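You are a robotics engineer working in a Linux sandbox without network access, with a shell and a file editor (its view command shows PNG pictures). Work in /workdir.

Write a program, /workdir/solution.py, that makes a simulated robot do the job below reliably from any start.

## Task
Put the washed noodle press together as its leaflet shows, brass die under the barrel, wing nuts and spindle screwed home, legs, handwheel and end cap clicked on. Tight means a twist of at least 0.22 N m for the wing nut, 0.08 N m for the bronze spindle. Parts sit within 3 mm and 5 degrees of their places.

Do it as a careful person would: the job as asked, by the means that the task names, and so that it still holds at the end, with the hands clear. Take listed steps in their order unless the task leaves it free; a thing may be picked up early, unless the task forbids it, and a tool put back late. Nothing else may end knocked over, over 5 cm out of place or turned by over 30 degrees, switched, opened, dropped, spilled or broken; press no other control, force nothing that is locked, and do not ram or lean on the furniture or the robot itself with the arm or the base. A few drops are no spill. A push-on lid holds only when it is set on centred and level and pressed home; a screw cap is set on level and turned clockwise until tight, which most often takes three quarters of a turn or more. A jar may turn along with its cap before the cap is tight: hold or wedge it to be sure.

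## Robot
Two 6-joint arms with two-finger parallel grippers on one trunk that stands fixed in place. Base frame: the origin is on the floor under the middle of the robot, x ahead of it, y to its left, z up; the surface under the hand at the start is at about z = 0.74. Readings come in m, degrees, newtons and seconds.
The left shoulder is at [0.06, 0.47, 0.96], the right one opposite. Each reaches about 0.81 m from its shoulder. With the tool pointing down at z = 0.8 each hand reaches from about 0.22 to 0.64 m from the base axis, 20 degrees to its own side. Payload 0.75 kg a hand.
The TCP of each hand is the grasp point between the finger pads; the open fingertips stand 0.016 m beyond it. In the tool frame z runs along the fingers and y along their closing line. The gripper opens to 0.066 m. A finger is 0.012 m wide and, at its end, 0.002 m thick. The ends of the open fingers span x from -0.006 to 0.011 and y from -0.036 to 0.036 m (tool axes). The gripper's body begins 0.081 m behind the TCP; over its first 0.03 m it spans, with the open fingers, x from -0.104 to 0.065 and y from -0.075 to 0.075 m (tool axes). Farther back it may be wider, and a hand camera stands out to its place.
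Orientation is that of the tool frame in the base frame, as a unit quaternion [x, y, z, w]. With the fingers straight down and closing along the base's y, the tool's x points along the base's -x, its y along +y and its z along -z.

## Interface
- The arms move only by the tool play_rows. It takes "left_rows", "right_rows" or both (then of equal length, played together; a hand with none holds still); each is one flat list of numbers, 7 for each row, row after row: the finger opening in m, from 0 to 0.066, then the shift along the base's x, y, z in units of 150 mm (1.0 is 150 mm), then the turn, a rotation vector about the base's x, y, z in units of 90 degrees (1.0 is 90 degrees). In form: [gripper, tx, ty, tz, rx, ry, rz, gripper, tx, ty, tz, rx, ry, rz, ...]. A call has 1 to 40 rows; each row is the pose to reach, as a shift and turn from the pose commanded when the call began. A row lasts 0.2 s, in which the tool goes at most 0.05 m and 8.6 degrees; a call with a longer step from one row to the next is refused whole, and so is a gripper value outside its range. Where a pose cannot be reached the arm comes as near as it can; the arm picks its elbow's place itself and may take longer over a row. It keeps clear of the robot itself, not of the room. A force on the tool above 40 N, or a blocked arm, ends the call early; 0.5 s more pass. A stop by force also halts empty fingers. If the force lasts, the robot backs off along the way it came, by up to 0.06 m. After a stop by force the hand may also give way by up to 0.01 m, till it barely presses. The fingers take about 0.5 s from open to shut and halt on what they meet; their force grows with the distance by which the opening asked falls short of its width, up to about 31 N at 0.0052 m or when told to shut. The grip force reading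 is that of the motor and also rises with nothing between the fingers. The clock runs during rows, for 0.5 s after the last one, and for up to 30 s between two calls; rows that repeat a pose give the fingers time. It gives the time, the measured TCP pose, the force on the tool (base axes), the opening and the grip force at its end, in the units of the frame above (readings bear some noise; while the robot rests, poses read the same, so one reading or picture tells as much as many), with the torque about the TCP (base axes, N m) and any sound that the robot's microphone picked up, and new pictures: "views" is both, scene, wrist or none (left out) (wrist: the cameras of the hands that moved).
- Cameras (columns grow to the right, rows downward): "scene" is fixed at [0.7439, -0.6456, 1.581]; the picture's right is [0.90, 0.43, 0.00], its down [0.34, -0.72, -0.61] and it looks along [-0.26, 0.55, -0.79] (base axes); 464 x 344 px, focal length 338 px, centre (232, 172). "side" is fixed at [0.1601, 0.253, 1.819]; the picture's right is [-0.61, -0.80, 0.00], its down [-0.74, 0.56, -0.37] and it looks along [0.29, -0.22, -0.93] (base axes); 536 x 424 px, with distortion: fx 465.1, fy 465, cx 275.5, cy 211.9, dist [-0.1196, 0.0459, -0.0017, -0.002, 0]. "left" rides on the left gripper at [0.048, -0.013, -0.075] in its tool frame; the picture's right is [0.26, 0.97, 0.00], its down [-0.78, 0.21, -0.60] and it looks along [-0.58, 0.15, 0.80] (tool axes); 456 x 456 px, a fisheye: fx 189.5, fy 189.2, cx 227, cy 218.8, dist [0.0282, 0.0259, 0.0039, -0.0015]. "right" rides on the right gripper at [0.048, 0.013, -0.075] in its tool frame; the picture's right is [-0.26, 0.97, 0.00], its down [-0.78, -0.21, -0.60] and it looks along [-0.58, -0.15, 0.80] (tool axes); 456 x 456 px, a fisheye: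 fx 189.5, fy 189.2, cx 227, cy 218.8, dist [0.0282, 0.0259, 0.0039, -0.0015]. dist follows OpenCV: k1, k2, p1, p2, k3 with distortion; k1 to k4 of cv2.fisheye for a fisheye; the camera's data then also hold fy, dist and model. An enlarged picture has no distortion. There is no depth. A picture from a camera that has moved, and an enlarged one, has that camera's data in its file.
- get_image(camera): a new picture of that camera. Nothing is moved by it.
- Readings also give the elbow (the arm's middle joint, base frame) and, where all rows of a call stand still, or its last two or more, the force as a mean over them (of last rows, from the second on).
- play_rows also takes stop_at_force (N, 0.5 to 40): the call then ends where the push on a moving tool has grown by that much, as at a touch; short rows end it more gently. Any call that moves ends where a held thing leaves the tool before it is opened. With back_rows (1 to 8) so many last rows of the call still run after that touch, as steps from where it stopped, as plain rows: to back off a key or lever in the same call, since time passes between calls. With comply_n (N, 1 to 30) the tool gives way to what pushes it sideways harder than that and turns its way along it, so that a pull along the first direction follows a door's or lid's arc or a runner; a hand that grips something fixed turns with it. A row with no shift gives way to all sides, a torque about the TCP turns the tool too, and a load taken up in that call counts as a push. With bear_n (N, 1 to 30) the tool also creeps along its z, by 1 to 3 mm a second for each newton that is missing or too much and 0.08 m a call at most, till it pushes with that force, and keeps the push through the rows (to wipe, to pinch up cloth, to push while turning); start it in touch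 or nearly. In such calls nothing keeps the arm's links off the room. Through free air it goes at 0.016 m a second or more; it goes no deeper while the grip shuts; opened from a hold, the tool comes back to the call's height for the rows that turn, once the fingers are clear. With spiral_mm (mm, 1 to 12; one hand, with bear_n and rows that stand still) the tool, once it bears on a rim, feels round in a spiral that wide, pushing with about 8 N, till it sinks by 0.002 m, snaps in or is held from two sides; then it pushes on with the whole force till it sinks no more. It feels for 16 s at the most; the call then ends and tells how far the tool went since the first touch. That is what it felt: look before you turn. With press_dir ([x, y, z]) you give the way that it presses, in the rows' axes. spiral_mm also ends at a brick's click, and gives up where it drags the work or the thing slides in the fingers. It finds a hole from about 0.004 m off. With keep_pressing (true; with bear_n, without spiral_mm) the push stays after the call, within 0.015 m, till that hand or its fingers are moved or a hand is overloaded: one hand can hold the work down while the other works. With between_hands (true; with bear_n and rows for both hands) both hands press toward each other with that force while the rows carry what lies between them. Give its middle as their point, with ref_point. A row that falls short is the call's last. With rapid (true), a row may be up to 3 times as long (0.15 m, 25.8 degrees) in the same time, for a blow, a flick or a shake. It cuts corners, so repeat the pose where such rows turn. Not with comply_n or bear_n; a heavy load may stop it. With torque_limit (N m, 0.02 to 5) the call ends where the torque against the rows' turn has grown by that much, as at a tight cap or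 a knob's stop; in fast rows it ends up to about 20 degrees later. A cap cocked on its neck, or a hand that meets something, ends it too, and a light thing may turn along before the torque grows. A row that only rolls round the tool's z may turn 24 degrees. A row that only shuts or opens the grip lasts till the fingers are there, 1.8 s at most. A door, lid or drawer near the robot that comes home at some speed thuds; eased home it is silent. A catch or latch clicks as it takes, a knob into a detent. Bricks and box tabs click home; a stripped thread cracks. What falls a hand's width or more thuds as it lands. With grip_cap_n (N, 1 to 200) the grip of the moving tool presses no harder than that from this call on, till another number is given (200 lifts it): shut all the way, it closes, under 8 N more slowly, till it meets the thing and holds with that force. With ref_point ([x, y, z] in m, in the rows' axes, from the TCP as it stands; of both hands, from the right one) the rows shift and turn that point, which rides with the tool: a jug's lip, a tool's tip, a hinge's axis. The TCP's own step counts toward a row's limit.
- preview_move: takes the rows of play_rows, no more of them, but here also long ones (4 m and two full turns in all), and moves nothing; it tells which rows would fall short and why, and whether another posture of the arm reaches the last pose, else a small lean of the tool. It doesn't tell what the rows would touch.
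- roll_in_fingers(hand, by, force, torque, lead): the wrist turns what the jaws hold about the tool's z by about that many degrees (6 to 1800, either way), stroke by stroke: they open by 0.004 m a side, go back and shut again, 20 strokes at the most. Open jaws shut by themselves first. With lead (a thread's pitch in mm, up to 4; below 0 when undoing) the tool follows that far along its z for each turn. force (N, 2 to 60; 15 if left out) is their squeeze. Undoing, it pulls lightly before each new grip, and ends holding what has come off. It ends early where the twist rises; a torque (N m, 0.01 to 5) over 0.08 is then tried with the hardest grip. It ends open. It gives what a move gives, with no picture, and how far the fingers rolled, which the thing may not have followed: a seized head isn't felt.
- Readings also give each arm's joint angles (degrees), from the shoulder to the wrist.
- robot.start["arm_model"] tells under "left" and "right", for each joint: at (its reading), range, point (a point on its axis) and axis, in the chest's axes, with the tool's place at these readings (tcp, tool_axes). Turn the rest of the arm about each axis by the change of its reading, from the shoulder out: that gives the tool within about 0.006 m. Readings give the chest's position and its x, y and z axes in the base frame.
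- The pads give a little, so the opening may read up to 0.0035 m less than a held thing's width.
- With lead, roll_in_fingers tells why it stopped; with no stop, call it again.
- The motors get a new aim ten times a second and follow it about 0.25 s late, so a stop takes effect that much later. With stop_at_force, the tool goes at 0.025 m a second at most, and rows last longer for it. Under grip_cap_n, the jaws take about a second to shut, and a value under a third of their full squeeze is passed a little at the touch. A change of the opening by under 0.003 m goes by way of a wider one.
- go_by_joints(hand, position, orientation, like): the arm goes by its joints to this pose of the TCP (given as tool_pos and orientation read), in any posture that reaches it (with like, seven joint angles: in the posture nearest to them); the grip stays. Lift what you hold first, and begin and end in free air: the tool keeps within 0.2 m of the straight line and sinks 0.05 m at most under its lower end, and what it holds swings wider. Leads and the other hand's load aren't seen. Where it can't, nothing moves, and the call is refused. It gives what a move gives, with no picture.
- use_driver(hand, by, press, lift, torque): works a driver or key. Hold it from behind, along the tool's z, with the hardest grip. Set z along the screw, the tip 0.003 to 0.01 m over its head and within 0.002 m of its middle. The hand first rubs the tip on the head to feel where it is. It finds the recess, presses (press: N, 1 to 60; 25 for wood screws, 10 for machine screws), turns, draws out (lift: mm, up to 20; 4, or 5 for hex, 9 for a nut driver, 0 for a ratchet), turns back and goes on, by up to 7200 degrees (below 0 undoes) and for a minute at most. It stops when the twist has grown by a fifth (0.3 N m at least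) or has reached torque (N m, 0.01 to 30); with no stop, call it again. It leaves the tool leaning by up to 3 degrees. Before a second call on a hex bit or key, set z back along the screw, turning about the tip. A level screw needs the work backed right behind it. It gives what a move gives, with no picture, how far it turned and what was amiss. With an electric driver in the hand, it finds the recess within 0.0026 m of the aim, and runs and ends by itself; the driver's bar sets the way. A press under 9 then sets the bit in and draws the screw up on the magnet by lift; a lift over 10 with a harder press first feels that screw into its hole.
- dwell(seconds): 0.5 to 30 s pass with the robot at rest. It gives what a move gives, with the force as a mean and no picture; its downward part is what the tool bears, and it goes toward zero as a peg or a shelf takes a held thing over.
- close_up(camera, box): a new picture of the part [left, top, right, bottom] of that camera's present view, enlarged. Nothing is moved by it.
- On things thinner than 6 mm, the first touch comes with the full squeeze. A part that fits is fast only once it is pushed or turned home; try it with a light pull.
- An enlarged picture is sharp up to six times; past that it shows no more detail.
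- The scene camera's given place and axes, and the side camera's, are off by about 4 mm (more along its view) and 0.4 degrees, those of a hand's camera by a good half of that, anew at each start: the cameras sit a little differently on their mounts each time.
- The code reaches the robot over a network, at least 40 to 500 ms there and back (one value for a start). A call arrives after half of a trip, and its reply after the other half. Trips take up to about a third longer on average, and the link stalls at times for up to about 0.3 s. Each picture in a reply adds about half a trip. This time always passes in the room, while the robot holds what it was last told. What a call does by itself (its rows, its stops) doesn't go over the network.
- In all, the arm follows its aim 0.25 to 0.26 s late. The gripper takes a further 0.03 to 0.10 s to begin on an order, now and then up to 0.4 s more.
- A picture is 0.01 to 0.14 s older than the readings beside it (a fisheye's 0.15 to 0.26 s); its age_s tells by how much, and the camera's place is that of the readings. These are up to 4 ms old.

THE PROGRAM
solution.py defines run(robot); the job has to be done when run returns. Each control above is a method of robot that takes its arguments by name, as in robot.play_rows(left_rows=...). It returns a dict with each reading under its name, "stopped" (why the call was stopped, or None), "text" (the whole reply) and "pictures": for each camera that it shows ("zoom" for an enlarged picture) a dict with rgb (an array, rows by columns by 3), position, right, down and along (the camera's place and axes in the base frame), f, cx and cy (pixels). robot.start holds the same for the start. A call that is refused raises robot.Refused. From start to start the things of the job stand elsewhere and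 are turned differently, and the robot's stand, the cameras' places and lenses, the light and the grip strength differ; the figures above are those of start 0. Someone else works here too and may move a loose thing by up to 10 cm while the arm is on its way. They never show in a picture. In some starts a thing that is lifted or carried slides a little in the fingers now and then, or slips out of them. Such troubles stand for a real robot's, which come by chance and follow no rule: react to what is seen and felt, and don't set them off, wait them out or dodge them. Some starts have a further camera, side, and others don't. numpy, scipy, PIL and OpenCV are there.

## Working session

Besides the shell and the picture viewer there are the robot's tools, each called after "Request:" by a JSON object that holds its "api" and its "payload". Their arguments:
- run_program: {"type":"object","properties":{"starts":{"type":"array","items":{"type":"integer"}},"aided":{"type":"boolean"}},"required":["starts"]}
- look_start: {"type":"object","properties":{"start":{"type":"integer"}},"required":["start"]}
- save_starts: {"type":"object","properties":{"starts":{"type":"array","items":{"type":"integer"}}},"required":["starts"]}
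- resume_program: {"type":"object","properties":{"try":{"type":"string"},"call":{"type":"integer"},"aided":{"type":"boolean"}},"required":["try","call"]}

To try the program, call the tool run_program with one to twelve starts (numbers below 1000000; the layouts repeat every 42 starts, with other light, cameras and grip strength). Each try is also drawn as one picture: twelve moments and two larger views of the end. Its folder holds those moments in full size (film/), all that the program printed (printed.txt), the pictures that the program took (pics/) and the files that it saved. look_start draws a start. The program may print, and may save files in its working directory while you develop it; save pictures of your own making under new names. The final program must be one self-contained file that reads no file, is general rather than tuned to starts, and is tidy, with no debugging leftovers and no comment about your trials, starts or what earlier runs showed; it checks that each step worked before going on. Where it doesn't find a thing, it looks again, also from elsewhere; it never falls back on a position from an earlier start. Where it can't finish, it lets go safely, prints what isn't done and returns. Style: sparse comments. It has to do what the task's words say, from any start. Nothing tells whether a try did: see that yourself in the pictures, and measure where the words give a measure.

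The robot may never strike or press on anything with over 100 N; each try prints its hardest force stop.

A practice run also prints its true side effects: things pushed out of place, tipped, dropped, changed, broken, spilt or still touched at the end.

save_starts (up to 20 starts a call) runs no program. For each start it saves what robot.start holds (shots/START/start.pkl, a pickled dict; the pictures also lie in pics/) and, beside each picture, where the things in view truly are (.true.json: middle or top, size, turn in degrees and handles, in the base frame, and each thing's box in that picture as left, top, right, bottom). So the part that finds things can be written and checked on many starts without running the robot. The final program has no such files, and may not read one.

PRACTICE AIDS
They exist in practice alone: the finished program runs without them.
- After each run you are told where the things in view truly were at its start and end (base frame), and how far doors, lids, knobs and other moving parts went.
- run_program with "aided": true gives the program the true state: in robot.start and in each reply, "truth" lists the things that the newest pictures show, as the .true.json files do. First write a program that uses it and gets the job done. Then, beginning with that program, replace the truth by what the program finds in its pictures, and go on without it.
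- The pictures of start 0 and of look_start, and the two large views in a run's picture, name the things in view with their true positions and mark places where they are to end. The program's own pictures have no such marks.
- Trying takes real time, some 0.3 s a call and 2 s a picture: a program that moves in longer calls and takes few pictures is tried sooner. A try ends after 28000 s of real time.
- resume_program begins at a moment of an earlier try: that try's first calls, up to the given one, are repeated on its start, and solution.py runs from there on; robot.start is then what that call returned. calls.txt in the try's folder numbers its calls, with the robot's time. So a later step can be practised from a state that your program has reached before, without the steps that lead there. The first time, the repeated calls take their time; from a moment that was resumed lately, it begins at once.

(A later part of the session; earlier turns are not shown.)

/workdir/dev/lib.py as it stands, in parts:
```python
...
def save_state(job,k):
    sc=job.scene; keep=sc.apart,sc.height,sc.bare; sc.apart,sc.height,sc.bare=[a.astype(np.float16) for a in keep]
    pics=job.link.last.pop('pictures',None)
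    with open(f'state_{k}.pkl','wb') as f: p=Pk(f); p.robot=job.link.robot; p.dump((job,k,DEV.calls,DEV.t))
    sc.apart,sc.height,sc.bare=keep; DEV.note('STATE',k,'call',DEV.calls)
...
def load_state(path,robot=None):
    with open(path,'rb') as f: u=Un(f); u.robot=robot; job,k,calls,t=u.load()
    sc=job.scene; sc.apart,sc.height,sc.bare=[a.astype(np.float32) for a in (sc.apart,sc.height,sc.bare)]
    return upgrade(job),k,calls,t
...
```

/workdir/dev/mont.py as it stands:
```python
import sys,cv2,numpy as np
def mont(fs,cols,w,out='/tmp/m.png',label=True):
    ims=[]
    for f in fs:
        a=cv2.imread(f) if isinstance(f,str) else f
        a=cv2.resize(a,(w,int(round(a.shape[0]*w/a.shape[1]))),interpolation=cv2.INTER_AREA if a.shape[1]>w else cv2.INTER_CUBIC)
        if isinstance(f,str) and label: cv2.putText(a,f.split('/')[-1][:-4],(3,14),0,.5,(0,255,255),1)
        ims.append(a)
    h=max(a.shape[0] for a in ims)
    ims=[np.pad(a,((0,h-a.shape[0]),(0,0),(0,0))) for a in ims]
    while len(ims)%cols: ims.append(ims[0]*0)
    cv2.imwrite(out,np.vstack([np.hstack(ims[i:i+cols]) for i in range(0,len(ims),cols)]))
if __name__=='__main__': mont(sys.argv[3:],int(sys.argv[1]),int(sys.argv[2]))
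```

```bash
cd /workdir; cat src/i_job.py; cat dev/lib.py; for s in 4 6 8 9 10 11 13 14 16 18 19; do ls runs/*_start$s/{survey.pkl,state_0.pkl} 2>/dev/null | tr '\n' ' '; echo; done; ls -la dev/fake
```

```text
# ---------------------------------------------------------------- the job

class Job(Screwing):
    """The leaflet's steps."""

    def __init__(self, robot):
        super().__init__(robot)
        self.todo, self.shut_in = [], []

    def seats(self):
        def at(x, y, z):
            return self.base.pose @ frame(np.array([x, y + AXIS_Y, z]) * MM)

        def far_first(poses):
            return sorted(poses, key=lambda T: -min(norm(T[:3, 3] - arm.shoulder) for arm in self.arms))

        return [
            *(Seat("leg", T, [16], "base", click=True) for T in far_first(at(x, y, 16) for x, y in PEGS)),
            Seat("dish", at(0, 0, 16), [4], "base"),
            Seat("table", at(0, 0, 76), [11], "base", force=6),
            Seat("seal", at(0, 0, 84), [10], "table"),
            Seat("brass die", at(0, 0, 84), [10], "table"),
            Seat("barrel", at(0, 0, 89), [5], "table", clear=13),
            Seat("piston", at(0, 0, 102), [57], "barrel"),
            Seat("lid", at(0, 0, 152), [26, 7], "piston"),
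            Seat("yoke", at(0, 0, 184), [26], "table"),
            *(Seat("wing nut", T, [4.5], "table", any_way_round=True) for T in far_first(at(x, 0, 205.5) for x in (-POST_X, POST_X))),
            Seat("spindle", at(0, 0, 197.3), [], "yoke", clear=1),
            Seat("handwheel", at(0, 0, 230), [29], "spindle", click=True),
            Seat("end cap", at(0, 0, 247), [12], "spindle", click=True),
            Seat("black die", at(-RING_X, RING_Y - AXIS_Y, 16), [5], "base"),
            Seat("white die", at(RING_X, RING_Y - AXIS_Y, 16), [5], "base"),
        ]

    def look_ahead(self):
        """Notes the parts that the growing press will shut in, and brings forward a die whose ring it will."""
        built, used = [], []
        for seat in list(self.todo):
            placed = Thing(KINDS[seat.name], seat.pose)
            thing = next((t for t in self.loose(seat.name) if t not in used), None)
            if thing and len(built) > 5:
                with self.scene.changed(gone=used):
                    free = ease(self.scene, self.arms, thing)
                with self.scene.changed(built, used):
                    if ease(self.scene, self.arms, thing) > free + 25:
                        self.shut_in.append((thing, list(built)))
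                    if seat.host == "base" and not np.isfinite(ease(self.scene, self.arms, placed)):
                        print(f"The press will bar the way to the ring of the {seat.name}, so that die goes in first.")
                        self.todo.remove(seat)
                        self.todo.insert(0, seat)
            built.append(placed)
            used.append(thing)
        DEV.note("shut in", [t.name for t, _ in self.shut_in], [s.name for s in self.todo[:3]])  # dev

    def move_aside(self, thing, rests):
        """Moves a part to the first of these places on the bench that it gets to in one go; tells whether it did."""
        for seat in (Seat(thing.name, T) for T in rests):
            plan = plan_move(self.scene, self.arms, thing, seat)
            if plan.cost < 35 and not plan.resting:
                seat.meant = thing
                self.complete(seat)
                return True
        return False

    def make_way(self):
        """Moves parts that would get shut in to where they can be taken later."""
        for thing, built in list(self.shut_in):
            if thing.fitted or not np.isfinite(ease(self.scene, self.arms, thing)):
                continue
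            with self.scene.changed(built, [thing]):
                rests = sorted(((ease(self.scene, self.arms, Thing(thing.kind, T)), T) for T in rests_for(self.scene, thing)), key=lambda r: r[0])
            if self.move_aside(thing, [T for cost, T in rests[:6] if np.isfinite(cost)]):
                self.shut_in.remove((thing, built))

    def unblock(self, seat):
        """Moves aside a loose part that keeps the hands from a seat or from its part; tells whether it did."""
        def works(gone, added=()):
            with self.scene.changed(added, gone):
                return np.isfinite(plan_move(self.scene, self.arms, thing, seat).cost)

        def apart(other):
            return min(norm((other.pose - T)[:2, 3]) for T in (thing.pose, seat.pose))

        for thing in self.loose(seat.name):
            bars = [t for t in self.scene.things if t.name in PINCHES and not t.fitted and t is not thing and apart(t) < 0.24]
            if not bars or not works(bars):
                continue
            for other in sorted(bars, key=apart, reverse=True):
                if len(bars) > 1 and works([t for t in bars if t is not other]):
                    bars.remove(other)
            for other in bars:
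                with self.scene.changed(gone=[other]):
                    rests = [Thing(other.kind, T) for T in rests_for(self.scene, other)]
                rests = (t.pose for t in sorted(rests, key=apart, reverse=True) if works(bars, [t]))
                if self.move_aside(other, rests):
                    return True
        return False

    def complete(self, seat):
        """Works at a seat until its part is in place; after a setback it goes on from how things then stand."""
        upset, stuck, patience, self.scene.daring = False, 0, 16, 0.0
        while patience > 0:
            patience -= 1
            try:
                if upset:
                    upset = False
                    self.regain()
                    if stuck == 2 and seat.host and not (self.carry or self.lost or seat.part):
                        stuck = 0 if self.unblock(seat) else 3
                if not seat.part:
                    self.advance(seat)
                if seat.part and seat.host and seat.name in THREADS:
                    self.screw_home(seat)
                if seat.part:
                    return
            except (Setback, np.linalg.LinAlgError) as trouble:
                print(f"{seat.name}: {trouble}")
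                DEV.trouble(trouble)  # dev
                upset, patience = True, patience - 4 * isinstance(trouble, Missing)
                if isinstance(trouble, Stuck):
                    stuck += 1
                    self.scene.daring = min(self.scene.daring + 1.5 * MM, 3 * MM)
        raise Setback(f"the {seat.name} could not be put in place")

    def assemble(self):
        self.survey()
        self.todo = self.seats()
        self.look_ahead()
        self.work()

    def work(self):
        while self.todo:
            DEV.step(self)  # dev
            if self.scene.named("table") == self.loose("table"):
                self.make_way()
            self.complete(self.todo[0])
            self.todo.pop(0)

    def stand_down(self):
        """Sets down what is still held and takes both hands away."""
        for _ in range(3):
            try:
                if self.todo:
                    self.regain()
                if self.carry:
                    self.carry.tries = 2
                    self.set_down(Seat(self.carry.thing.name, self.carry.goal))
                for arm in self.arms:
                    self.park(arm)
                return
            except Setback as trouble:
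                print(f"while standing down: {trouble}")
                self.scene.daring = 3 * MM
        if self.carry:
            arm = self.carry.arm
            with contextlib.suppress(Setback):
                arm.line(shifted(arm.read, UP * (BENCH - (arm.read @ arm.held.pose)[2, 3])), learn=False, stop_at_force=15)
            with contextlib.suppress(Setback):
                self.let_go(self.carry)


def run(robot):
    job = Job(robot)
    try:
        job.assemble()
        print("The press is assembled.")
    except Setback as trouble:
        print(f"Stopped: {trouble}. Not done: {', '.join(seat.name for seat in job.todo) or 'everything'}.")
    job.stand_down()
import pickle,sys,glob,os,time,traceback
class Dev:
    calls=0; n=0; t=0; job=None; shots=True; trace=[]
    def call(s,name,args,reply):
        s.calls+=1; s.t=reply.get('t',s.t)
        txt=reply['text']
        for line in txt.split('\n'):
            if any(w in line.lower() for w in('heard','stopped','reach')): s.note('  >>',line[:160])
        if 'truth' in reply: s.truth=reply['truth']
    def note(s,*a,quiet=False):
        f=lambda x: '['+' '.join(f'{v:.3f}' if np.abs(x).max()<1 and len(x)<3 else f'{v:.1f}' for v in x)+']' if isinstance(x,np.ndarray) else f'{x:.2f}' if isinstance(x,(float,np.floating)) else str(x)
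        open('log.txt','a').write(f'{s.calls} {s.t:.0f}s '+' '.join(map(f,a))+'\n')
    last=99; skip=()
    def trouble(s,e):
        tb=traceback.extract_tb(e.__traceback__); s.note('TROUBLE',repr(e)[:90],'<'.join(f.name for f in tb[::-1][:4]))
    def step(s,job):
        k=19-len(job.todo)
        while k in s.skip: job.todo.pop(0); k+=1
        save_state(job,k)
        if k>=s.last: raise Done()
        s.note('=== STEP',k,job.todo[0].name)
    def show(s,name,views,bodies):
        if not s.shots: return
        os.makedirs('dbg',exist_ok=True)
        for k,v in enumerate(views): cv2.imwrite(f'dbg/{s.calls:04d}_{name}{k}.jpg',draw(v,bodies,1.3))
        pickle.dump(([ (v.rgb,{k:x for k,x in v.__dict__.items() if k not in('rgb','_slopes','blockers')},[(SNAME.get(id(b[0])),)+b[1:] for b in v.blockers]) for v in views],[(SNAME.get(id(b[0])),b[1]) for b in bodies]),open(f'dbg/{s.calls:04d}_{name}.pkl','wb')) if os.environ.get('KEEP') else None
DEV=Dev()
class Done(Exception): pass
for _f in sorted(glob.glob('/workdir/src/[a-z]_*.py')): exec(compile(open(_f).read(),_f,'exec'))
UNITS=np.array([MM]*3+[DEG]*3)
ALLSH={**SHAPES,'f-':FINGER_SHAPES[-1],'f+':FINGER_SHAPES[1],'body':BODY_SHAPE,'limb':LIMB}; SNAME={id(v):k for k,v in ALLSH.items()}
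np.set_printoptions(suppress=True,linewidth=200,precision=2)
from mont import mont
def draw(v,bodies,scale=1.5,others=(),im=None,col=(0,0,255)):
    if im is None: im=cv2.resize(v.rgb[:,:,::-1],None,fx=scale,fy=scale,interpolation=cv2.INTER_CUBIC)
    for s,T in bodies:
        P,D=v.visible_edges(s,T,[(o,p,-.12*MM) for o,p in bodies if p is not T]+list(others))
        if not len(P): continue
        for u in (v.project(P)+.5)*scale-.5: cv2.circle(im,tuple(int(round(a*8)) for a in u),7,col,-1,cv2.LINE_AA,3)
    return im
def readpose(r,h): return frame(r[h+'_tool_pos'],Rotation.from_quat(r[h+'_orientation']).as_matrix())
SH={'left':np.array([.06,.47,.96]),'right':np.array([.06,-.47,.96])}
class Pk(pickle.Pickler):
    def persistent_id(s,o):
        if isinstance(o,Shape): return ('s',SNAME[id(o)])
        if isinstance(o,Kind): return ('k',o.name)
        if o is getattr(s,'robot',s): return ('r',0)
class Un(pickle.Unpickler):
    def persistent_load(s,p): return ALLSH[p[1]] if p[0]=='s' else KINDS[p[1]] if p[0]=='k' else s.robot
def save_state(job,k):
    sc=job.scene; keep=sc.apart,sc.height,sc.bare; sc.apart,sc.height,sc.bare=[a.astype(np.float16) for a in keep]
    pics=job.link.last.pop('pictures',None)
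    with open(f'state_{k}.pkl','wb') as f: p=Pk(f); p.robot=job.link.robot; p.dump((job,k,DEV.calls,DEV.t))
    sc.apart,sc.height,sc.bare=keep; DEV.note('STATE',k,'call',DEV.calls)
def upgrade(job):
    job.scene.__dict__.setdefault('daring',0.)
    for k,v in dict(carry=None,lost=None,todo=[],shut_in=[]).items(): job.__dict__.setdefault(k,v)
    for t in job.scene.things:
        t.__dict__.setdefault('faintest',t.kind.faintest if t.kind else 0); t.__dict__.setdefault('quality',0.); t.__dict__.setdefault('refuted',[])
    for a in job.arms: a.__dict__.setdefault('load',0.); a.__dict__.setdefault('strength',MOST_LIFT)
    return job
def load_state(path,robot=None):
    with open(path,'rb') as f: u=Un(f); u.robot=robot; job,k,calls,t=u.load()
    sc=job.scene; sc.apart,sc.height,sc.bare=[a.astype(np.float32) for a in (sc.apart,sc.height,sc.bare)]
    return upgrade(job),k,calls,t
def dev_run(robot,last=99,resume=None,extra=None,skip=()):
    t0=time.time(); DEV.last,DEV.skip=last,skip; msg='ok'
    try:
        if resume:
            job,first,DEV.calls,DEV.t=load_state(resume,robot); job.link.last.update(robot.start)
            for a in job.active: a.resync()
            if extra: extra(job)
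            job.work()
        else:
            job=Job(robot); job.assemble()
        save_state(job,19); job.stand_down()
    except Done: msg='done'
    except Exception as e:
        DEV.note('FAIL',traceback.format_exc()); msg='FAIL '+repr(e)[:100]
        if isinstance(e,Setback): job.stand_down()
    print(msg,f'calls {DEV.calls} t {DEV.t:.0f} real {time.time()-t0:.0f} cpu {time.process_time():.0f}')
runs/027_start4/state_0.pkl 
runs/027_start6/state_0.pkl 
runs/027_start8/state_0.pkl 
runs/012_start9/survey.pkl runs/027_start9/state_0.pkl 
runs/027_start10/state_0.pkl 
runs/027_start11/state_0.pkl 
runs/027_start13/state_0.pkl runs/028_start13/state_0.pkl 
runs/012_start14/survey.pkl 
runs/027_start16/state_0.pkl 
runs/012_start18/survey.pkl runs/014_start18/state_0.pkl runs/015_start18/state_0.pkl runs/028_start18/state_0.pkl 
runs/027_start19/state_0.pkl 
total 152528
drwxr-xr-x 2 agent agent    4096 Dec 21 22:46 .
drwxr-xr-x 4 agent agent    4096 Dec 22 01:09 ..
-rw-r--r-- 1 agent agent   28479 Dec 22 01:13 log.txt
-rw-r--r-- 1 agent agent 7810929 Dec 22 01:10 state_f0.pkl
-rw-r--r-- 1 agent agent 7810779 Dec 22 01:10 state_f1.pkl
-rw-r--r-- 1 agent agent 7820353 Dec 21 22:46 state_f10.pkl
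-rw-r--r-- 1 agent agent 7793949 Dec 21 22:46 state_f11.pkl
-rw-r--r-- 1 agent agent 7809857 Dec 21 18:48 state_f12.pkl
-rw-r--r-- 1 agent agent 7793899 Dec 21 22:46 state_f13.pkl
-rw-r--r-- 1 agent agent 7810013 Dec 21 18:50 state_f14.pkl
-rw-r--r-- 1 agent agent 7810063 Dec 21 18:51 state_f15.pkl
-rw-r--r-- 1 agent agent 7793693 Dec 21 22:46 state_f16.pkl
-rw-r--r-- 1 agent agent 7809963 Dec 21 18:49 state_f17.pkl
-rw-r--r-- 1 agent agent 7809907 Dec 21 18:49 state_f18.pkl
-rw-r--r-- 1 agent agent 7793899 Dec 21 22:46 state_f19.pkl
-rw-r--r-- 1 agent agent 7810729 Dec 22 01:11 state_f2.pkl
-rw-r--r-- 1 agent agent 7810779 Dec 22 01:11 state_f3.pkl
-rw-r--r-- 1 agent agent 7843641 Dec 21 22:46 state_f4.pkl
-rw-r--r-- 1 agent agent 7809962 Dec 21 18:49 state_f5.pkl
-rw-r--r-- 1 agent agent 7793849 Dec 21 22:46 state_f6.pkl
-rw-r--r-- 1 agent agent 7809962 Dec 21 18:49 state_f7.pkl
-rw-r--r-- 1 agent agent 7793743 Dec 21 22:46 state_f8.pkl
-rw-r--r-- 1 agent agent 7793949 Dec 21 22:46 state_f9.pkl
```

```bash
cd /workdir; sed -n 290,345p src/g_work.py; cat src/d_arm.py
```

```text
            DEV.note("at grasp", gap(aim, arm.read) / UNITS)  # dev
            if norm(gap(aim, arm.read)[:3]) < 2 * MM:
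                break
        if grasp.force:
            arm.grip(min(grasp.opening, grasp.width + 5 * MM), 0.0, force=grasp.force)
            plan.gripped = arm.width
            DEV.note("width", arm.width / MM, arm.reading("gripper_force"))  # dev
            if not max(grasp.width - 4.5 * MM, 1 * MM) < arm.width < grasp.width + 3 * MM:
                arm.grip(grasp.opening)
                self.withdraw(arm, thing)
                self.lose(thing)
                raise Setback("the fingers missed it")
        return aim

    def drag(self, plan):
        arm, thing, tool = plan.arm, plan.thing, plan.source @ plan.grasp.pose
        self.reach_for(plan)
        pull = gap(tool, plan.goal @ plan.grasp.pose)
        try:
            arm.line(nudged(arm.read, pull), pace=4 * MM, learn=False)
            thing.pose = nudged(thing.pose, pull, tool[:3, 3])
            arm.grip(plan.grasp.opening)
            self.withdraw(arm, thing)
        finally:
            self.lose(thing)

    def take(self, plan):
        arm, grasp, thing = plan.arm, plan.grasp, plan.thing
        aim = self.reach_for(plan)
        miss, closing, stood = plan.source[:3, :3].T @ gap(aim, arm.read)[:3], grasp.pose[:3, 1], thing.pose
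        plan.taken = inv(shifted(grasp.pose, miss - closing * (miss @ closing)))
        thing.pose, thing.quality, thing.refuted = plan.taken, 0.0, []
        self.scene.things.remove(thing)
        arm.held, self.carry = thing, plan
        with contextlib.suppress(Stopped):
            arm.lift(free_height(self.scene, arm, np.arange(0.03, 0.081, 0.005)))
        DEV.note("load", arm.load, arm.overload(arm.angles, thing), (arm.read - aim)[2, 3] / MM)  # dev
        self.check_hold()
        if arm.read[2, 3] < aim[2, 3] + 0.012 and arm.overload(arm.angles, thing) > -1:
            arm.strength -= 0.5
            arm.line(aim, learn=False)
            plan.goal = stood
            self.let_go(plan)
            raise Setback("it is too heavy to be lifted so far out")
        views, tool = arm.views((apply(arm.true_of(arm.read) @ thing.pose, thing.shape.middle), thing.shape.radius + 0.02))
        self.feel(arm, views, tool, 2.0, True)

    def check_hold(self):
        if self.carry and self.carry.arm.width < 0.5 * self.carry.gripped:
            self.lose(self.carry.thing)
            raise Setback("it has slipped out of the fingers")

    def feel(self, arm, views, tool, doubt, free):
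        """Measures how the held thing lies in the hand; tells whether it was seen. Hanging free, it may have slid down."""
        self.check_hold()
        held, covers = arm.held, self.scene.covers()


# ---------------------------------------------------------------- arms

OPEN = 0.066
JOINT_ZEROS = np.array([0, -78.795, -11.19, 0, -0.04, 0])
FRICTION = np.array([0.13, 1.15, 0.42, 0.1, 0.14, 0.1]) * DEG
SAG = np.array([0, 0.2, 0.09, 0.65, 0.65, 0]) * DEG
GIVE = np.array([0.37, 0.2, 0.1, 0.6, 0.65, 4.5]) * DEG
JOINT_LIMITS = np.array([[-170, -170, 3, -170, -100, -174], [170, -9.1, 165, 170, 125, 174]]) * DEG
STILL = np.array([0.015, 0.015, 0.03, 0.04, 0.03, 0.04]) * DEG
OFFSET_SPREAD = np.array([1.3, 1.3, 1.3, 3, 3, 2.5]) * DEG
LINK_WEIGHTS = (7.84, 6.86, 1.96, 6.86)
MOST_LIFT, OVERTAXED = 12.35, 0.3


class Setback(Exception):
    """A step did not go as planned."""


class Stopped(Setback):
    """A move ended early."""


class Missing(Setback):
    """A part is not found anywhere."""


class Stuck(Setback):
    """No move is found that has reach and room."""


def jacobian_at(shoulder, q):
    T, points, axes = forward(shoulder, q)
    return T, np.r_[np.cross(axes, T[:3, 3] - points).T, axes.T]


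def weight_torques(shoulder, q, carried=0.0):
    """What each joint bears of the arm's weight and a carried one, for any array of joint angles."""
    T, P, A = forward(shoulder, q)
    centres = [(P[1] + P[2]) / 2, (P[2] + P[3]) / 2, P[4], P[5] + 0.08 * T[..., :3, 2], T[..., :3, 3]]
    loads = list(zip((*LINK_WEIGHTS, carried), centres, (2, 3, 4, 6, 6)))
    return np.array([sum(w * (np.cross(UP, c - P[j]) * A[j]).sum(-1) for w, c, k in loads if k > j) for j in range(6)])


class Misreading:
    """Learns how the true tool pose differs from the read one: joint offsets plus a part that varies with posture."""

    def __init__(self, shoulder):
        self.shoulder, self.samples, self.solved = shoulder, [], None

    def rigid_part(self):
        """The joints' offsets and the shoulder's shift."""
        if self.solved is None:
            return np.zeros(6), np.zeros(3)
        x = self.solved[1].T @ self.solved[3]
        return x[:6] * OFFSET_SPREAD, x[6:9] * 7 * MM

    def features(self, q):
        T, J = jacobian_at(self.shoulder, q)
        slide = np.r_[np.eye(3), np.zeros((3, 3))]
        return np.hstack([J * OFFSET_SPREAD, slide * 7 * MM, slide @ T[:3, :3] * 2 * MM])

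    def kernel(self, qa, Fa, qb, Fb):
        apart = (((qa[:, None] - qb[None]) / [0.3, 0.35, 0.5, 0.6, 0.6, 1.0]) ** 2).sum(-1)
        local = np.diag([2.2 * MM] * 3 + [0.55 * DEG] * 3) ** 2
        return Fa @ Fb.T + np.kron(0.85 * np.exp(-0.5 * apart) + 0.15 * np.exp(-8 * apart), local)

    def add(self, q, error, cov):
        noise = cov + np.diag([0.35 * MM] * 3 + [0.1 * DEG] * 3) ** 2
        self.samples = [s for s in self.samples if np.abs(s[0] - q).max() > 0.05][-45:] + [(q, self.features(q), error, noise)]
        qs, F = np.array([s[0] for s in self.samples]), np.vstack([s[1] for s in self.samples])
        K = self.kernel(qs, F, qs, F)
        for i, s in enumerate(self.samples):
            K[6 * i:6 * i + 6, 6 * i:6 * i + 6] += s[3]
        K = np.linalg.inv(K)
        self.solved = qs, F, K, K @ np.concatenate([s[2] for s in self.samples])

    def predict(self, q):
        F = self.features(q)
        cov = self.kernel(q[None], F, q[None], F)
        if self.solved is None:
            return np.zeros(6), cov
        qs, Fs, K, weights = self.solved
        cross = self.kernel(q[None], F, qs, Fs)
        return cross @ weights, cov - cross @ K @ cross.T


class Arm:
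    """One arm. Its moves are aimed at read poses, and lead each joint by the lag that its friction causes."""

    def __init__(self, link, hand):
        self.link, self.hand = link, hand
        start = link.last
        self.shoulder = np.array(start["arm_model"][hand]["point"][1]) + np.round(start["chest position"], 3)
        self.signs = np.array([-1, 1, 1, -1, 1, -1]) if hand == "left" else np.ones(6)
        self.misreading = Misreading(self.shoulder)
        self.command = self.reported
        self.opening = OPEN
        self.learned = np.zeros((2, 6))
        self.held, self.load, self.strength = None, 0.0, MOST_LIFT
        self.eye = start["pictures"][hand]
        self.mount = self.find_mount()

    def reading(self, name):
        return self.link.last[f"{self.hand}_{name}"]

    @property
    def reported(self):
        return frame(self.reading("tool_pos"), Rotation.from_quat(self.reading("orientation")).as_matrix())

    @property
    def angles(self):
        """The joint angles that agree best with the angles and the pose as read."""
        q = (np.delete(self.reading("joint angles"), 2) * self.signs + JOINT_ZEROS) * DEG
        T, J = jacobian_at(self.shoulder, q)
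        weights = 1 / np.array([0.12 * MM] * 3 + [0.09 * DEG] * 3)
        J = J * weights[:, None]
        return q + np.linalg.solve(J.T @ J + np.eye(6) / (0.03 * DEG) ** 2, J.T @ (gap(T, self.reported) * weights))

    @property
    def read(self):
        return self.pose_at(self.angles)

    @property
    def width(self):
        return float(self.reading("gripper_width"))

    @property
    def twist(self):
        """The torque about the fingers' own axis, where the arm has least friction."""
        return float(np.dot(self.reading("moment"), self.reported[:3, 2]))

    def joints(self, T):
        return joints_for(self.shoulder, T)

    def pose_at(self, q):
        return forward(self.shoulder, q)[0]

    def true_of(self, T):
        return nudged(T, self.misreading.predict(self.joints(T))[0])

    def read_of(self, T):
        guess = T
        for _ in range(3):
            guess = nudged(T, -self.misreading.predict(self.joints(guess))[0])
        return guess

    def true_joints(self, T):
        """The joint readings, roughly, for any array of true tool poses."""
        offsets, shift = self.misreading.rigid_part()
        return joints_for(self.shoulder + shift, T) - offsets

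    def rough_pose(self, q):
        offsets, shift = self.misreading.rigid_part()
        return forward(self.shoulder + shift, q + offsets)[0]

    def margin(self, T):
        return reach_margin(self.true_joints(T))

    def forearm(self, T):
        """Points under and beside the forearm for an array of tool poses."""
        _, points, axes = forward(self.shoulder, self.joints(T))
        below = np.cross(axes[2], axes[3])
        ring = np.stack([below, axes[2], -axes[2], unit(below + axes[2]), unit(below - axes[2])], 1) * 0.038
        return np.concatenate([(points[3] - axes[3] * back)[:, None] + ring for back in np.arange(0, 0.2, 0.025)], 1)

    def overload(self, q, thing):
        """By how many N m a thing is too heavy for the shoulder to raise it. It can still be held and lowered."""
        return weight_torques(self.shoulder, q, thing.kind.weight if thing else 0.0)[1] - self.strength

    @property
    def overtaxed(self):
        return self.overload(self.angles, self.held) > OVERTAXED

    def lags(self, q):
        """Command minus joint angle while each joint runs down (row 0) or up (row 1)."""
        load = weight_torques(self.shoulder, q, self.load)
        friction = FRICTION + np.eye(6)[1] * 0.12 * DEG * (load[1] - 7)
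        return np.array([-friction, friction]) - load * SAG + self.learned

    def give(self, q, force):
        """How far the joints yield when the tool exerts a force (and torque)."""
        return jacobian_at(self.shoulder, q)[1][:len(force)].T @ force * GIVE

    def resync(self):
        """Makes the commanded pose known again, and holds the arm where it is."""
        q = self.angles
        T = self.pose_at(np.clip(q + self.lags(q).mean(0), *JOINT_LIMITS))
        self.command = self.read
        self.link.call("go_by_joints", hand=self.hand, position=T[:3, 3].tolist(), like=list(self.reading("joint angles")),
                       orientation=Rotation.from_matrix(T[:3, :3]).as_quat().tolist())
        self.command = T

    def play(self, poses, openings=None, **options):
        """Plays commanded poses, with further rows between any that lie too far apart."""
        openings = [self.opening] * len(poses) if openings is None else openings
        steps, last = [], self.command
        for T, opening in zip(poses, openings):
            d = gap(last, T)
            count = int(max(norm(d[:3]) / 0.047, norm(d[3:]) / (8.2 * DEG))) + 1
            steps += [(nudged(last, d * (k + 1) / count), opening) for k in range(count)]
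            last = T
        while steps:
            rows = []
            for T, opening in steps[:40]:
                d = gap(self.command, T)
                if norm(d[3:]) > 170 * DEG:
                    break
                rows += [float(opening), *(d[:3] / 0.15).tolist(), *(d[3:] / (90 * DEG)).tolist()]
            (T, self.opening), steps = steps[len(rows) // 7 - 1], steps[len(rows) // 7:]
            reply = self.link.call("play_rows", **{f"{self.hand}_rows": rows}, **options)
            self.command = T
            if reply["stopped"] or "out of reach" in reply["text"]:
                self.resync()
                raise Stopped(f"the {self.hand} arm was stopped ({reply['stopped'] or 'out of reach'})")
        return reply

    def follow(self, path, learn=True, force=(0, 0, 0), **options):
        """Runs through joint angles, one set to a row, after a row that takes up the friction; bears with force."""
        q = self.angles
        lead, ways, poses = self.joints(self.command) - q - self.give(q, force), np.zeros(6), []
        for target in path:
            if target[1] < q[1] and not np.any(force) and self.overload(target, self.held) > OVERTAXED:
                target = np.where(np.arange(6) == 1, q, target)
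            (low, high), give = self.lags(target), self.give(target, force)
            moves = np.abs(target - q) > STILL
            ways = np.where(moves, np.sign(target - q), ways)
            before, lead = lead, np.where(ways > 0, high, np.where(ways < 0, low, lead))
            if not poses and np.abs(lead - before)[1:3].max() > 0.5 * DEG:
                poses.append(self.pose_at(q + give + before + 0.85 * (lead - before)))
            q = np.where(moves, target, q)
            poses.append(self.pose_at(np.clip(target + give + lead, *JOINT_LIMITS)))
        reply = self.play(poses, **options)
        if learn:
            miss = np.clip(target - self.angles, -0.5 * FRICTION, 0.5 * FRICTION)
            for j in np.nonzero(ways)[0]:
                self.learned[int(ways[j] > 0), j] += miss[j] * (0.6 if j == 1 else 0.3)
        return reply

    def line(self, *poses, pace=5 * MM, **options):
        """Goes straight to one read pose after the other, slowing toward each."""
        start, path = self.read, []
        for T in poses:
            d = gap(start, T)
            count = int(max(norm(d[:3]), norm(d[3:]) * 0.15) / pace) + 2
            path += [self.joints(nudged(start, d * (1 - (1 - k / count) ** 2))) for k in range(1, count + 1)]
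            start = T
        return self.follow(path, **options)

    def lift(self, height):
        """Lifts what the fingers hold, and corrects its weight by how far the arm falls short."""
        aim, self.load = shifted(self.read, height * UP), self.held.kind.weight
        self.line(aim, learn=False)
        q = self.angles
        sink = (jacobian_at(self.shoulder, q)[1] @ self.give(q, UP))[2]
        self.load = max(0.0, self.load + float(np.clip(0.45 * (aim[2, 3] - self.read[2, 3]) / sink, -2, 2)))

    def push(self, q, forces, **options):
        """Leans on what the hand touches at joint angles q with one force (and torque) after the other."""
        low, high = self.lags(q)
        poses = []
        for force in forces:
            give = self.give(q, force)
            command = q + give + (low + high) / 2 + np.clip(2 * give, (low - high) / 2, (high - low) / 2)
            poses.append(self.pose_at(np.clip(command, *JOINT_LIMITS)))
        return self.play(poses, **options)

    def grip(self, *openings, force=200):
        self.play([self.command] * (len(openings) + 1), openings + openings[-1:], grip_cap_n=force)

    def views(self, *balls, whole=False):
        """The hand camera's pictures of (centre, radius) balls, placed where the hand is believed, and that pose."""
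        self.link.call("dwell", seconds=0.6)
        lens, tool = View(self.eye), self.true_of(self.read)
        lens.pose = tool @ self.mount
        views = [self.link.enlarged(self.hand, lens, *ball) for ball in balls]
        if whole:
            views.append(View(self.link.call("get_image", camera=self.hand)["pictures"][self.hand]))
        tool = self.true_of(self.read)
        for view in views:
            view.pose, view.blockers = tool @ self.mount, hand_bodies(tool, self.width + 2 * MM, 1.5 * MM)
        return views, tool

    def find_mount(self):
        """Places the camera on the hand by the outlines of the open fingers."""
        view = View(self.eye)
        view.pose = inv(self.reported) @ view.given
        outline = Shape()
        for side in (-1, 1):
            for a, b in FINGER_OUTLINE:
                ends = (np.array([a, b]) + [0, self.width / MM / 2, 0]) * [1, side, 1]
                outline.line(*ends, count=int(norm(ends[1] - ends[0]) / 2) + 1)

        def edges_at(pose):
            view.pose = pose
            return [Edges(view, outline.points, outline.tangents)]

        fit = fit_pose(view.pose, spread_of([2, 2, 3], 0.25), view.eye, edges_at, -1, rounds=4)
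        return fit.pose


class Link:
    """The robot and its latest readings."""

    def __init__(self, robot):
        self.robot, self.last, self.sounds = robot, dict(robot.start), []

    def call(self, name, **arguments):
        try:
            reply = getattr(self.robot, name)(**arguments)
        except self.robot.Refused as refusal:
            raise Setback(f"{name} was refused: {refusal}") from None
        self.last.update(reply)
        for line in reply["text"].splitlines():
            if line.startswith("heard"):
                self.sounds += re.findall("snap|pop|crack|thud", line)
        DEV.call(name, arguments, reply)  # dev
        return reply

    def enlarged(self, camera, view, centre, radius):
        """An enlarged picture that holds the ball round centre."""
        ray = unit(centre - view.eye)
        side = unit(np.cross(ray, view.pose[:3, 1]))
        ring = [np.cos(a) * side + np.sin(a) * np.cross(ray, side) for a in np.arange(8) * np.pi / 4]
        uv = view.project(centre + radius * np.array(ring))
        low, high = np.clip(uv.min(0), 0, view.size - 20), np.clip(uv.max(0), 20, view.size)
        box = [int(v) for v in np.r_[low, np.maximum(high, low + 20)]]
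        return View(self.call("close_up", camera=camera, box=box)["pictures"]["zoom"])
```

```bash
cd /workdir; cat src/h_screw.py; cat dev/top.py; cat dev/build.py; cat dev/stub.py
```

```text
# ---------------------------------------------------------------- screwing

TURN = 2 * np.pi
# How far a part goes down its thread, the height of the fingertips on it and their opening (mm).
THREADS = {"wing nut": (7.5, 5, 52), "spindle": (15.3, 33, 46)}


class Unseen(Setback):
    """A part is not seen on its thread."""


class Swing:
    """A hand's clockwise stroke about an upright axis: its tilt, and the azimuths from first down to last."""

    def __init__(self, arm, tilt, first, last):
        self.arm, self.tilt, self.first, self.last = arm, tilt, first, last
        self.now = (first + last) / 2

    @property
    def span(self):
        return self.first - self.last


class Screw:
    """A part on its thread."""

    def __init__(self, seat):
        travel, self.tip, opening = THREADS[seat.name]
        self.thing, self.travel, self.opening = seat.part, travel * MM, opening * MM
        self.home = shifted(seat.pose, -self.travel * UP)

    @property
    def height(self):
        return self.thing.pose[2, 3] - self.home[2, 3]

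    def tool(self, tilt, azimuth, height=None):
        """The tool's pose on the part. Wings are tall enough to be taken at one level all the way down."""
        height = 0.0 if self.thing.kind.period else self.height if height is None else height
        return frame(self.home[:3, 3] + UP * height) @ pinch(self.tip, 10, tilt, azimuth)


def best_swing(scene, arms, screw):
    """The longest stroke that is within reach and has room, with no more tilt than is worth it."""
    swings = []
    for arm, tilt in itertools.product(arms, np.arange(0, 71, 2.5) * DEG):
        out = screw.home[:2, 3] - arm.shoulder[:2]
        azimuths = np.arctan2(out[1], out[0]) + np.arange(120, -121, -3) * DEG
        low, high = (np.array([screw.tool(tilt, a, height) for a in azimuths]) for height in (0.0, screw.travel))
        free = np.minimum(arm.margin(low), arm.margin(high)) + scene.daring > 7 * MM
        with scene.changed(gone=[screw.thing]):
            free[free] = scene.room(arm, low[free], screw.opening) > 6 * MM
        for good, run in itertools.groupby(range(len(free)), free.__getitem__):
            run = list(run)
            if good and len(run) > 10:
                swings.append(Swing(arm, tilt, azimuths[run[0]], azimuths[run[-1]]))
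    if not swings:
        raise Stuck("no hand can turn it")
    best = max(swings, key=lambda s: min(s.span, 170 * DEG) - 0.7 * s.tilt)
    spare = max(best.span - 150 * DEG, 0.15 * (best.span - 60 * DEG), 0) / 2
    return Swing(best.arm, best.tilt, best.first - spare, best.last + spare)


def stroke_ends(swing, wings, most):
    """The azimuths of a stroke that takes wings at this yaw by their tips or their hub, and leaves them so for the next."""
    def firm(lead):
        lead = np.abs(wrap(lead, np.pi))
        return (lead < 7 * DEG) | (lead > 58 * DEG)

    lead, steps = swing.first + np.pi / 2 - wings, np.arange(0, swing.span + 1e-6, 2 * DEG)
    skips = steps[firm(lead - steps) & (steps < swing.span - 28 * DEG)]
    skip = skips[0] if len(skips) else 0.0
    turns = steps[(steps <= min(swing.span - skip, most)) & (steps >= 28 * DEG)]
    turn = turns[firm(lead + turns)].max(initial=0) or turns[-1]
    return swing.first - skip, swing.first - skip - turn


class Screwing(Handling):
    """Turns parts with a leaning hand, which swings about the thread's axis."""

    def watch(self, arm, screw, locate=True):
        """Measures the part's height on its thread and the yaw of its wings."""
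        thing, winged = screw.thing, bool(screw.thing.kind.period)
        views, tool = arm.views((apply(thing.pose, thing.shape.middle), thing.shape.radius + 0.014), whole=locate)
        if locate:
            self.locate(arm, views, tool, [t for t in self.scene.things if t.fitted and t is not thing])
        rises = np.array([-1.5, 1.5] if winged else [-6, -3, 0, 3]) * MM
        yaws = np.arange(0, np.pi, 12 * DEG) if winged else [0.0]
        spread, covers = spread_of([0.8, 0.8, 1.5], [0, 0, 6 * winged]), self.scene.covers(thing)
        fits = [fit_body(views[:1], thing.shape, thing.pose @ flat(0, 0, z, yaw), spread, covers) for z in rises for yaw in yaws]
        fit = max(fits, key=lambda f: f.quality)
        DEV.note("watch", fit.quality, fit.count, (fit.pose - screw.home)[:3, 3] / MM, wrap(yaw_of(fit.pose), np.pi) / DEG)  # dev
        DEV.show("watch", views[:1], [(thing.shape, fit.pose)])  # dev
        if fit.quality < 0.28:
            raise Unseen("it is not to be seen on its thread")
        thing.pose = flat(*screw.home[:2, 3], max(fit.pose[2, 3], screw.home[2, 3]), yaw_of(fit.pose))

    def swing_to(self, swing, screw, azimuth, **options):
        arm, count = swing.arm, int(abs(azimuth - swing.now) / (7.5 * DEG)) + 2
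        path = [arm.joints(arm.read_of(screw.tool(swing.tilt, a))) for a in np.linspace(swing.now, azimuth, count)[1:]]
        try:
            arm.follow(path, learn=False, **options)
        finally:
            closing = arm.true_of(arm.read)[:3, 1]
            middle = (swing.now + azimuth) / 2
            swing.now = middle + wrap(np.arctan2(-closing[0], closing[1]) - middle)

    def straddle(self, swing, screw):
        """Sets the open fingers round the part, and learns where the hand truly is along the stroke."""
        arm, swing.now = swing.arm, (swing.first + swing.last) / 2
        aim = screw.tool(swing.tilt, swing.now)
        away = standoff(self.scene, arm, aim, screw.opening, screw.thing)[0]
        arm.opening = screw.opening
        self.travel(arm, shifted(aim, away))
        self.watch(arm, screw)
        aim = screw.tool(swing.tilt, swing.now)
        arm.line(arm.read_of(shifted(aim, 0.8 * away)), arm.read_of(shifted(aim, 3 * MM * UP)))
        self.watch(arm, screw)
        for azimuth in (swing.last, swing.first) if swing.span > 45 * DEG else ():
            self.swing_to(swing, screw, azimuth)
            self.watch(arm, screw)

    def stroke(self, swing, screw, first, last, squeeze, push):
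        """Takes hold, turns, lets go and swings back; tells how far the hand turned."""
        arm = swing.arm
        if abs(first - swing.now) > 1 * DEG:
            self.swing_to(swing, screw, first)
        try:
            arm.grip(0.0, force=squeeze)
            width, before = arm.width, arm.twist  # dev
            if arm.width > 0.012:
                self.swing_to(swing, screw, last, force=-push * UP)
            DEV.note("stroke", (first - swing.now) / DEG, "w", width / MM, arm.width / MM, "twist", before, arm.twist, gap(arm.read_of(screw.tool(swing.tilt, swing.now)), arm.read)[:3] / MM)  # dev
        except Stopped:
            pass
        turn = first - swing.now
        arm.grip(screw.opening)
        self.swing_to(swing, screw, swing.first)
        return turn

    def turn_nut(self, swing, screw):
        """Tight is when the nut stays behind in a stroke with the hardest grip, which carries well over 0.22 N m."""
        nut, turned, idle, near = screw.thing, 0.0, 0, False
        for count in range(120):
            wings, near = yaw_of(nut.pose), near or screw.height < 1.8 * MM
            ends = stroke_ends(swing, wings, 64 * DEG if near else np.pi)
            turn = self.stroke(swing, screw, *ends, 200 if near else 20, 3.0 * (turned < TURN))
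            self.watch(swing.arm, screw, count % 6 == 5)
            gain = wrap(wings - yaw_of(nut.pose) - turn / 2, np.pi) + turn / 2
            turned += gain
            DEV.note("gain", gain / DEG, turned / TURN, near)  # dev
            idle = idle + 1 if abs(gain) < 12 * DEG and turn > 27 * DEG else 0
            if idle > 1 and not near:
                idle, near = 0, True
            if idle > 1 and screw.height < 2.8 * MM:
                return True
            if idle > 5 or turned > 4 * TURN and screw.height > screw.travel - 0.5 * MM:
                break
        return False

    def turn_spindle(self, swing, screw):
        """Tight is when it sinks no more and the fingers slide on its knob, which takes well over 0.08 N m."""
        turned, idle = 0.0, 0
        while turned < 12 * TURN and idle < 5:
            height = screw.height
            for _ in range(int(TURN / swing.span / 2) + 1):
                turned += self.stroke(swing, screw, swing.first, swing.last, 15 + 4 * idle, 3.0 * (height > screw.travel - 2 * MM))
            self.watch(swing.arm, screw)
            DEV.note("turned", turned / TURN, idle)  # dev
            idle = idle + 1 if screw.height > height - 0.7 * MM else 0
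            if idle and height < 2 * MM:
                return True
        return False

    def screw_home(self, seat):
        screw = Screw(seat)
        swing = best_swing(self.scene, self.arms, screw)
        DEV.note("SWING", swing.arm.hand, swing.tilt / DEG, swing.span / DEG)  # dev
        try:
            self.straddle(swing, screw)
        except Unseen:
            self.regain()
            if self.strayed(screw.thing):
                seat.part = None
            raise
        tight = (self.turn_nut if screw.thing.kind.period else self.turn_spindle)(swing, screw)
        self.withdraw(swing.arm, screw.thing)
        if not tight:
            if screw.height > screw.travel - 1.5 * MM:
                screw.thing.fitted, seat.part = False, None
            raise Setback("it does not get tight")
from lib import *
def top(job,extra=(),pts=(),label=''):
    sc=job.scene; im=np.zeros(Sheet.SIZE+(3,),np.uint8); im[:]=(200,160,120); im[sc.bare==0]=(90,90,90); im[sc.apart==0]=(30,30,30)
    def poly(shape,T,col,fill=-1):
        a=np.arange(24)*np.pi/12
        for at,z0,z1,half,boxy,_ in sorted(shape.solids,key=lambda s:s[2]):
            ring=np.c_[np.cos(a),np.sin(a)]; ring=at+(np.sign(ring+1e-6) if boxy else ring)*half
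            P=apply(T,np.vstack([np.c_[ring,0*a+z] for z in(z0,z1)])); u=((P[:,:2]-Sheet.CORNER)/MM)[:,::-1].astype(np.int32); h=cv2.convexHull(u)
            if fill<0: cv2.fillConvexPoly(im,h,col)
            cv2.polylines(im,[h],True,(0,0,0) if fill<0 else col,1)
    for t in sc.things: poly(t.shape,t.pose,{'base':(80,140,60),'yoke':(60,200,60),'table':(200,200,200)}.get(t.name,(60,160,240)))
    for s,T in extra: poly(s,T,(0,0,255),1)
    for p in pts: cv2.circle(im,tuple(((p[:2]-Sheet.CORNER)/MM)[::-1].astype(int).tolist()),2,(255,0,255),-1)
    for a in job.arms: cv2.circle(im,tuple(((a.shoulder[:2]-Sheet.CORNER)/MM)[::-1].astype(int).tolist()),550,(255,255,255),1)
    im=np.ascontiguousarray(im[:660][::-1,::-1][:,60:-120]); cv2.putText(im,label,(5,25),0,1,(0,255,255),2); return im
if __name__=='__main__':
    mont([top(load_state(f'/workdir/dev/fake/state_f{s}.pkl')[0],label=s) for s in sys.argv[1].split(',')],2,740)
import glob,re,sys
parts=[]
for f in sorted(glob.glob('/workdir/src/[a-z]_*.py')):
    lines=[l for l in open(f).read().split('\n') if not l.rstrip().endswith('# dev')]
    parts.append('\n'.join(lines).strip('\n'))
txt='\n\n\n'.join(parts)+'\n'
assert 'DEV' not in txt
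compile(txt,'solution.py','exec')
open(sys.argv[1] if len(sys.argv)>1 else '/workdir/solution.py','w').write(txt)
print(len(txt.split('\n')),'lines')
import sys; sys.path.insert(0,'/workdir/dev')
from lib import *
def run(robot):
    dev_run(robot)
```

```bash
cd /workdir/dev; cat > s18.py <<'EOF'
from lib import *
os.chdir('/workdir/dev/fake')
for s in range(4,20):
    job=load_state(f'state_f{s}.pkl')[0]; sc=job.scene
    odd=(sc.apart==0).astype(np.uint8)
    known=cv2.morphologyEx(((sc.bare>0)|(odd>0)).astype(np.uint8),cv2.MORPH_CLOSE,np.ones((41,41)))
    sc.bare=cv2.distanceTransform(known*(1-odd),cv2.DIST_L2,3)*MM
    class R: pass
    job.link.robot=R(); save_state(job,f'f{s}')
EOF
python3 s18.py; (OMP_NUM_THREADS=1 python3 s8.py 9,8 > /tmp/a.txt 2>&1 & OMP_NUM_THREADS=1 python3 s8.py 18,14 > /tmp/b.txt 2>&1; wait); cat /tmp/a.txt /tmp/b.txt; python3 top.py 8,9,18,14
```

```text
9 (6+78s) [] table:l30/64~[1.1,-1.2]l0/52~[-0.2,-0.9]l0/52~[-0.9,-1.8]l0/52~[-1.8,-2.7]XXXX(41,63)
8 (5+68s) [] table:l0/25~[0.4,-0.8]l50/11[-1.6,0.7] seal:l40/20 yoke:XXXX(71,63) wing :r30/29>l35/11@93
18 (8+46s) [] table:l10/28~[0.2,-3.8]l50/11[-0.9,0.6]
14 (5+77s) [] table:l10/66~[1.7,0.5]l60/24[-0.8,2.7] seal:r55/33 brass:l55/21 yoke:r55/46 wing :r10/29>l50/10@75 wing :r50/25@96
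```

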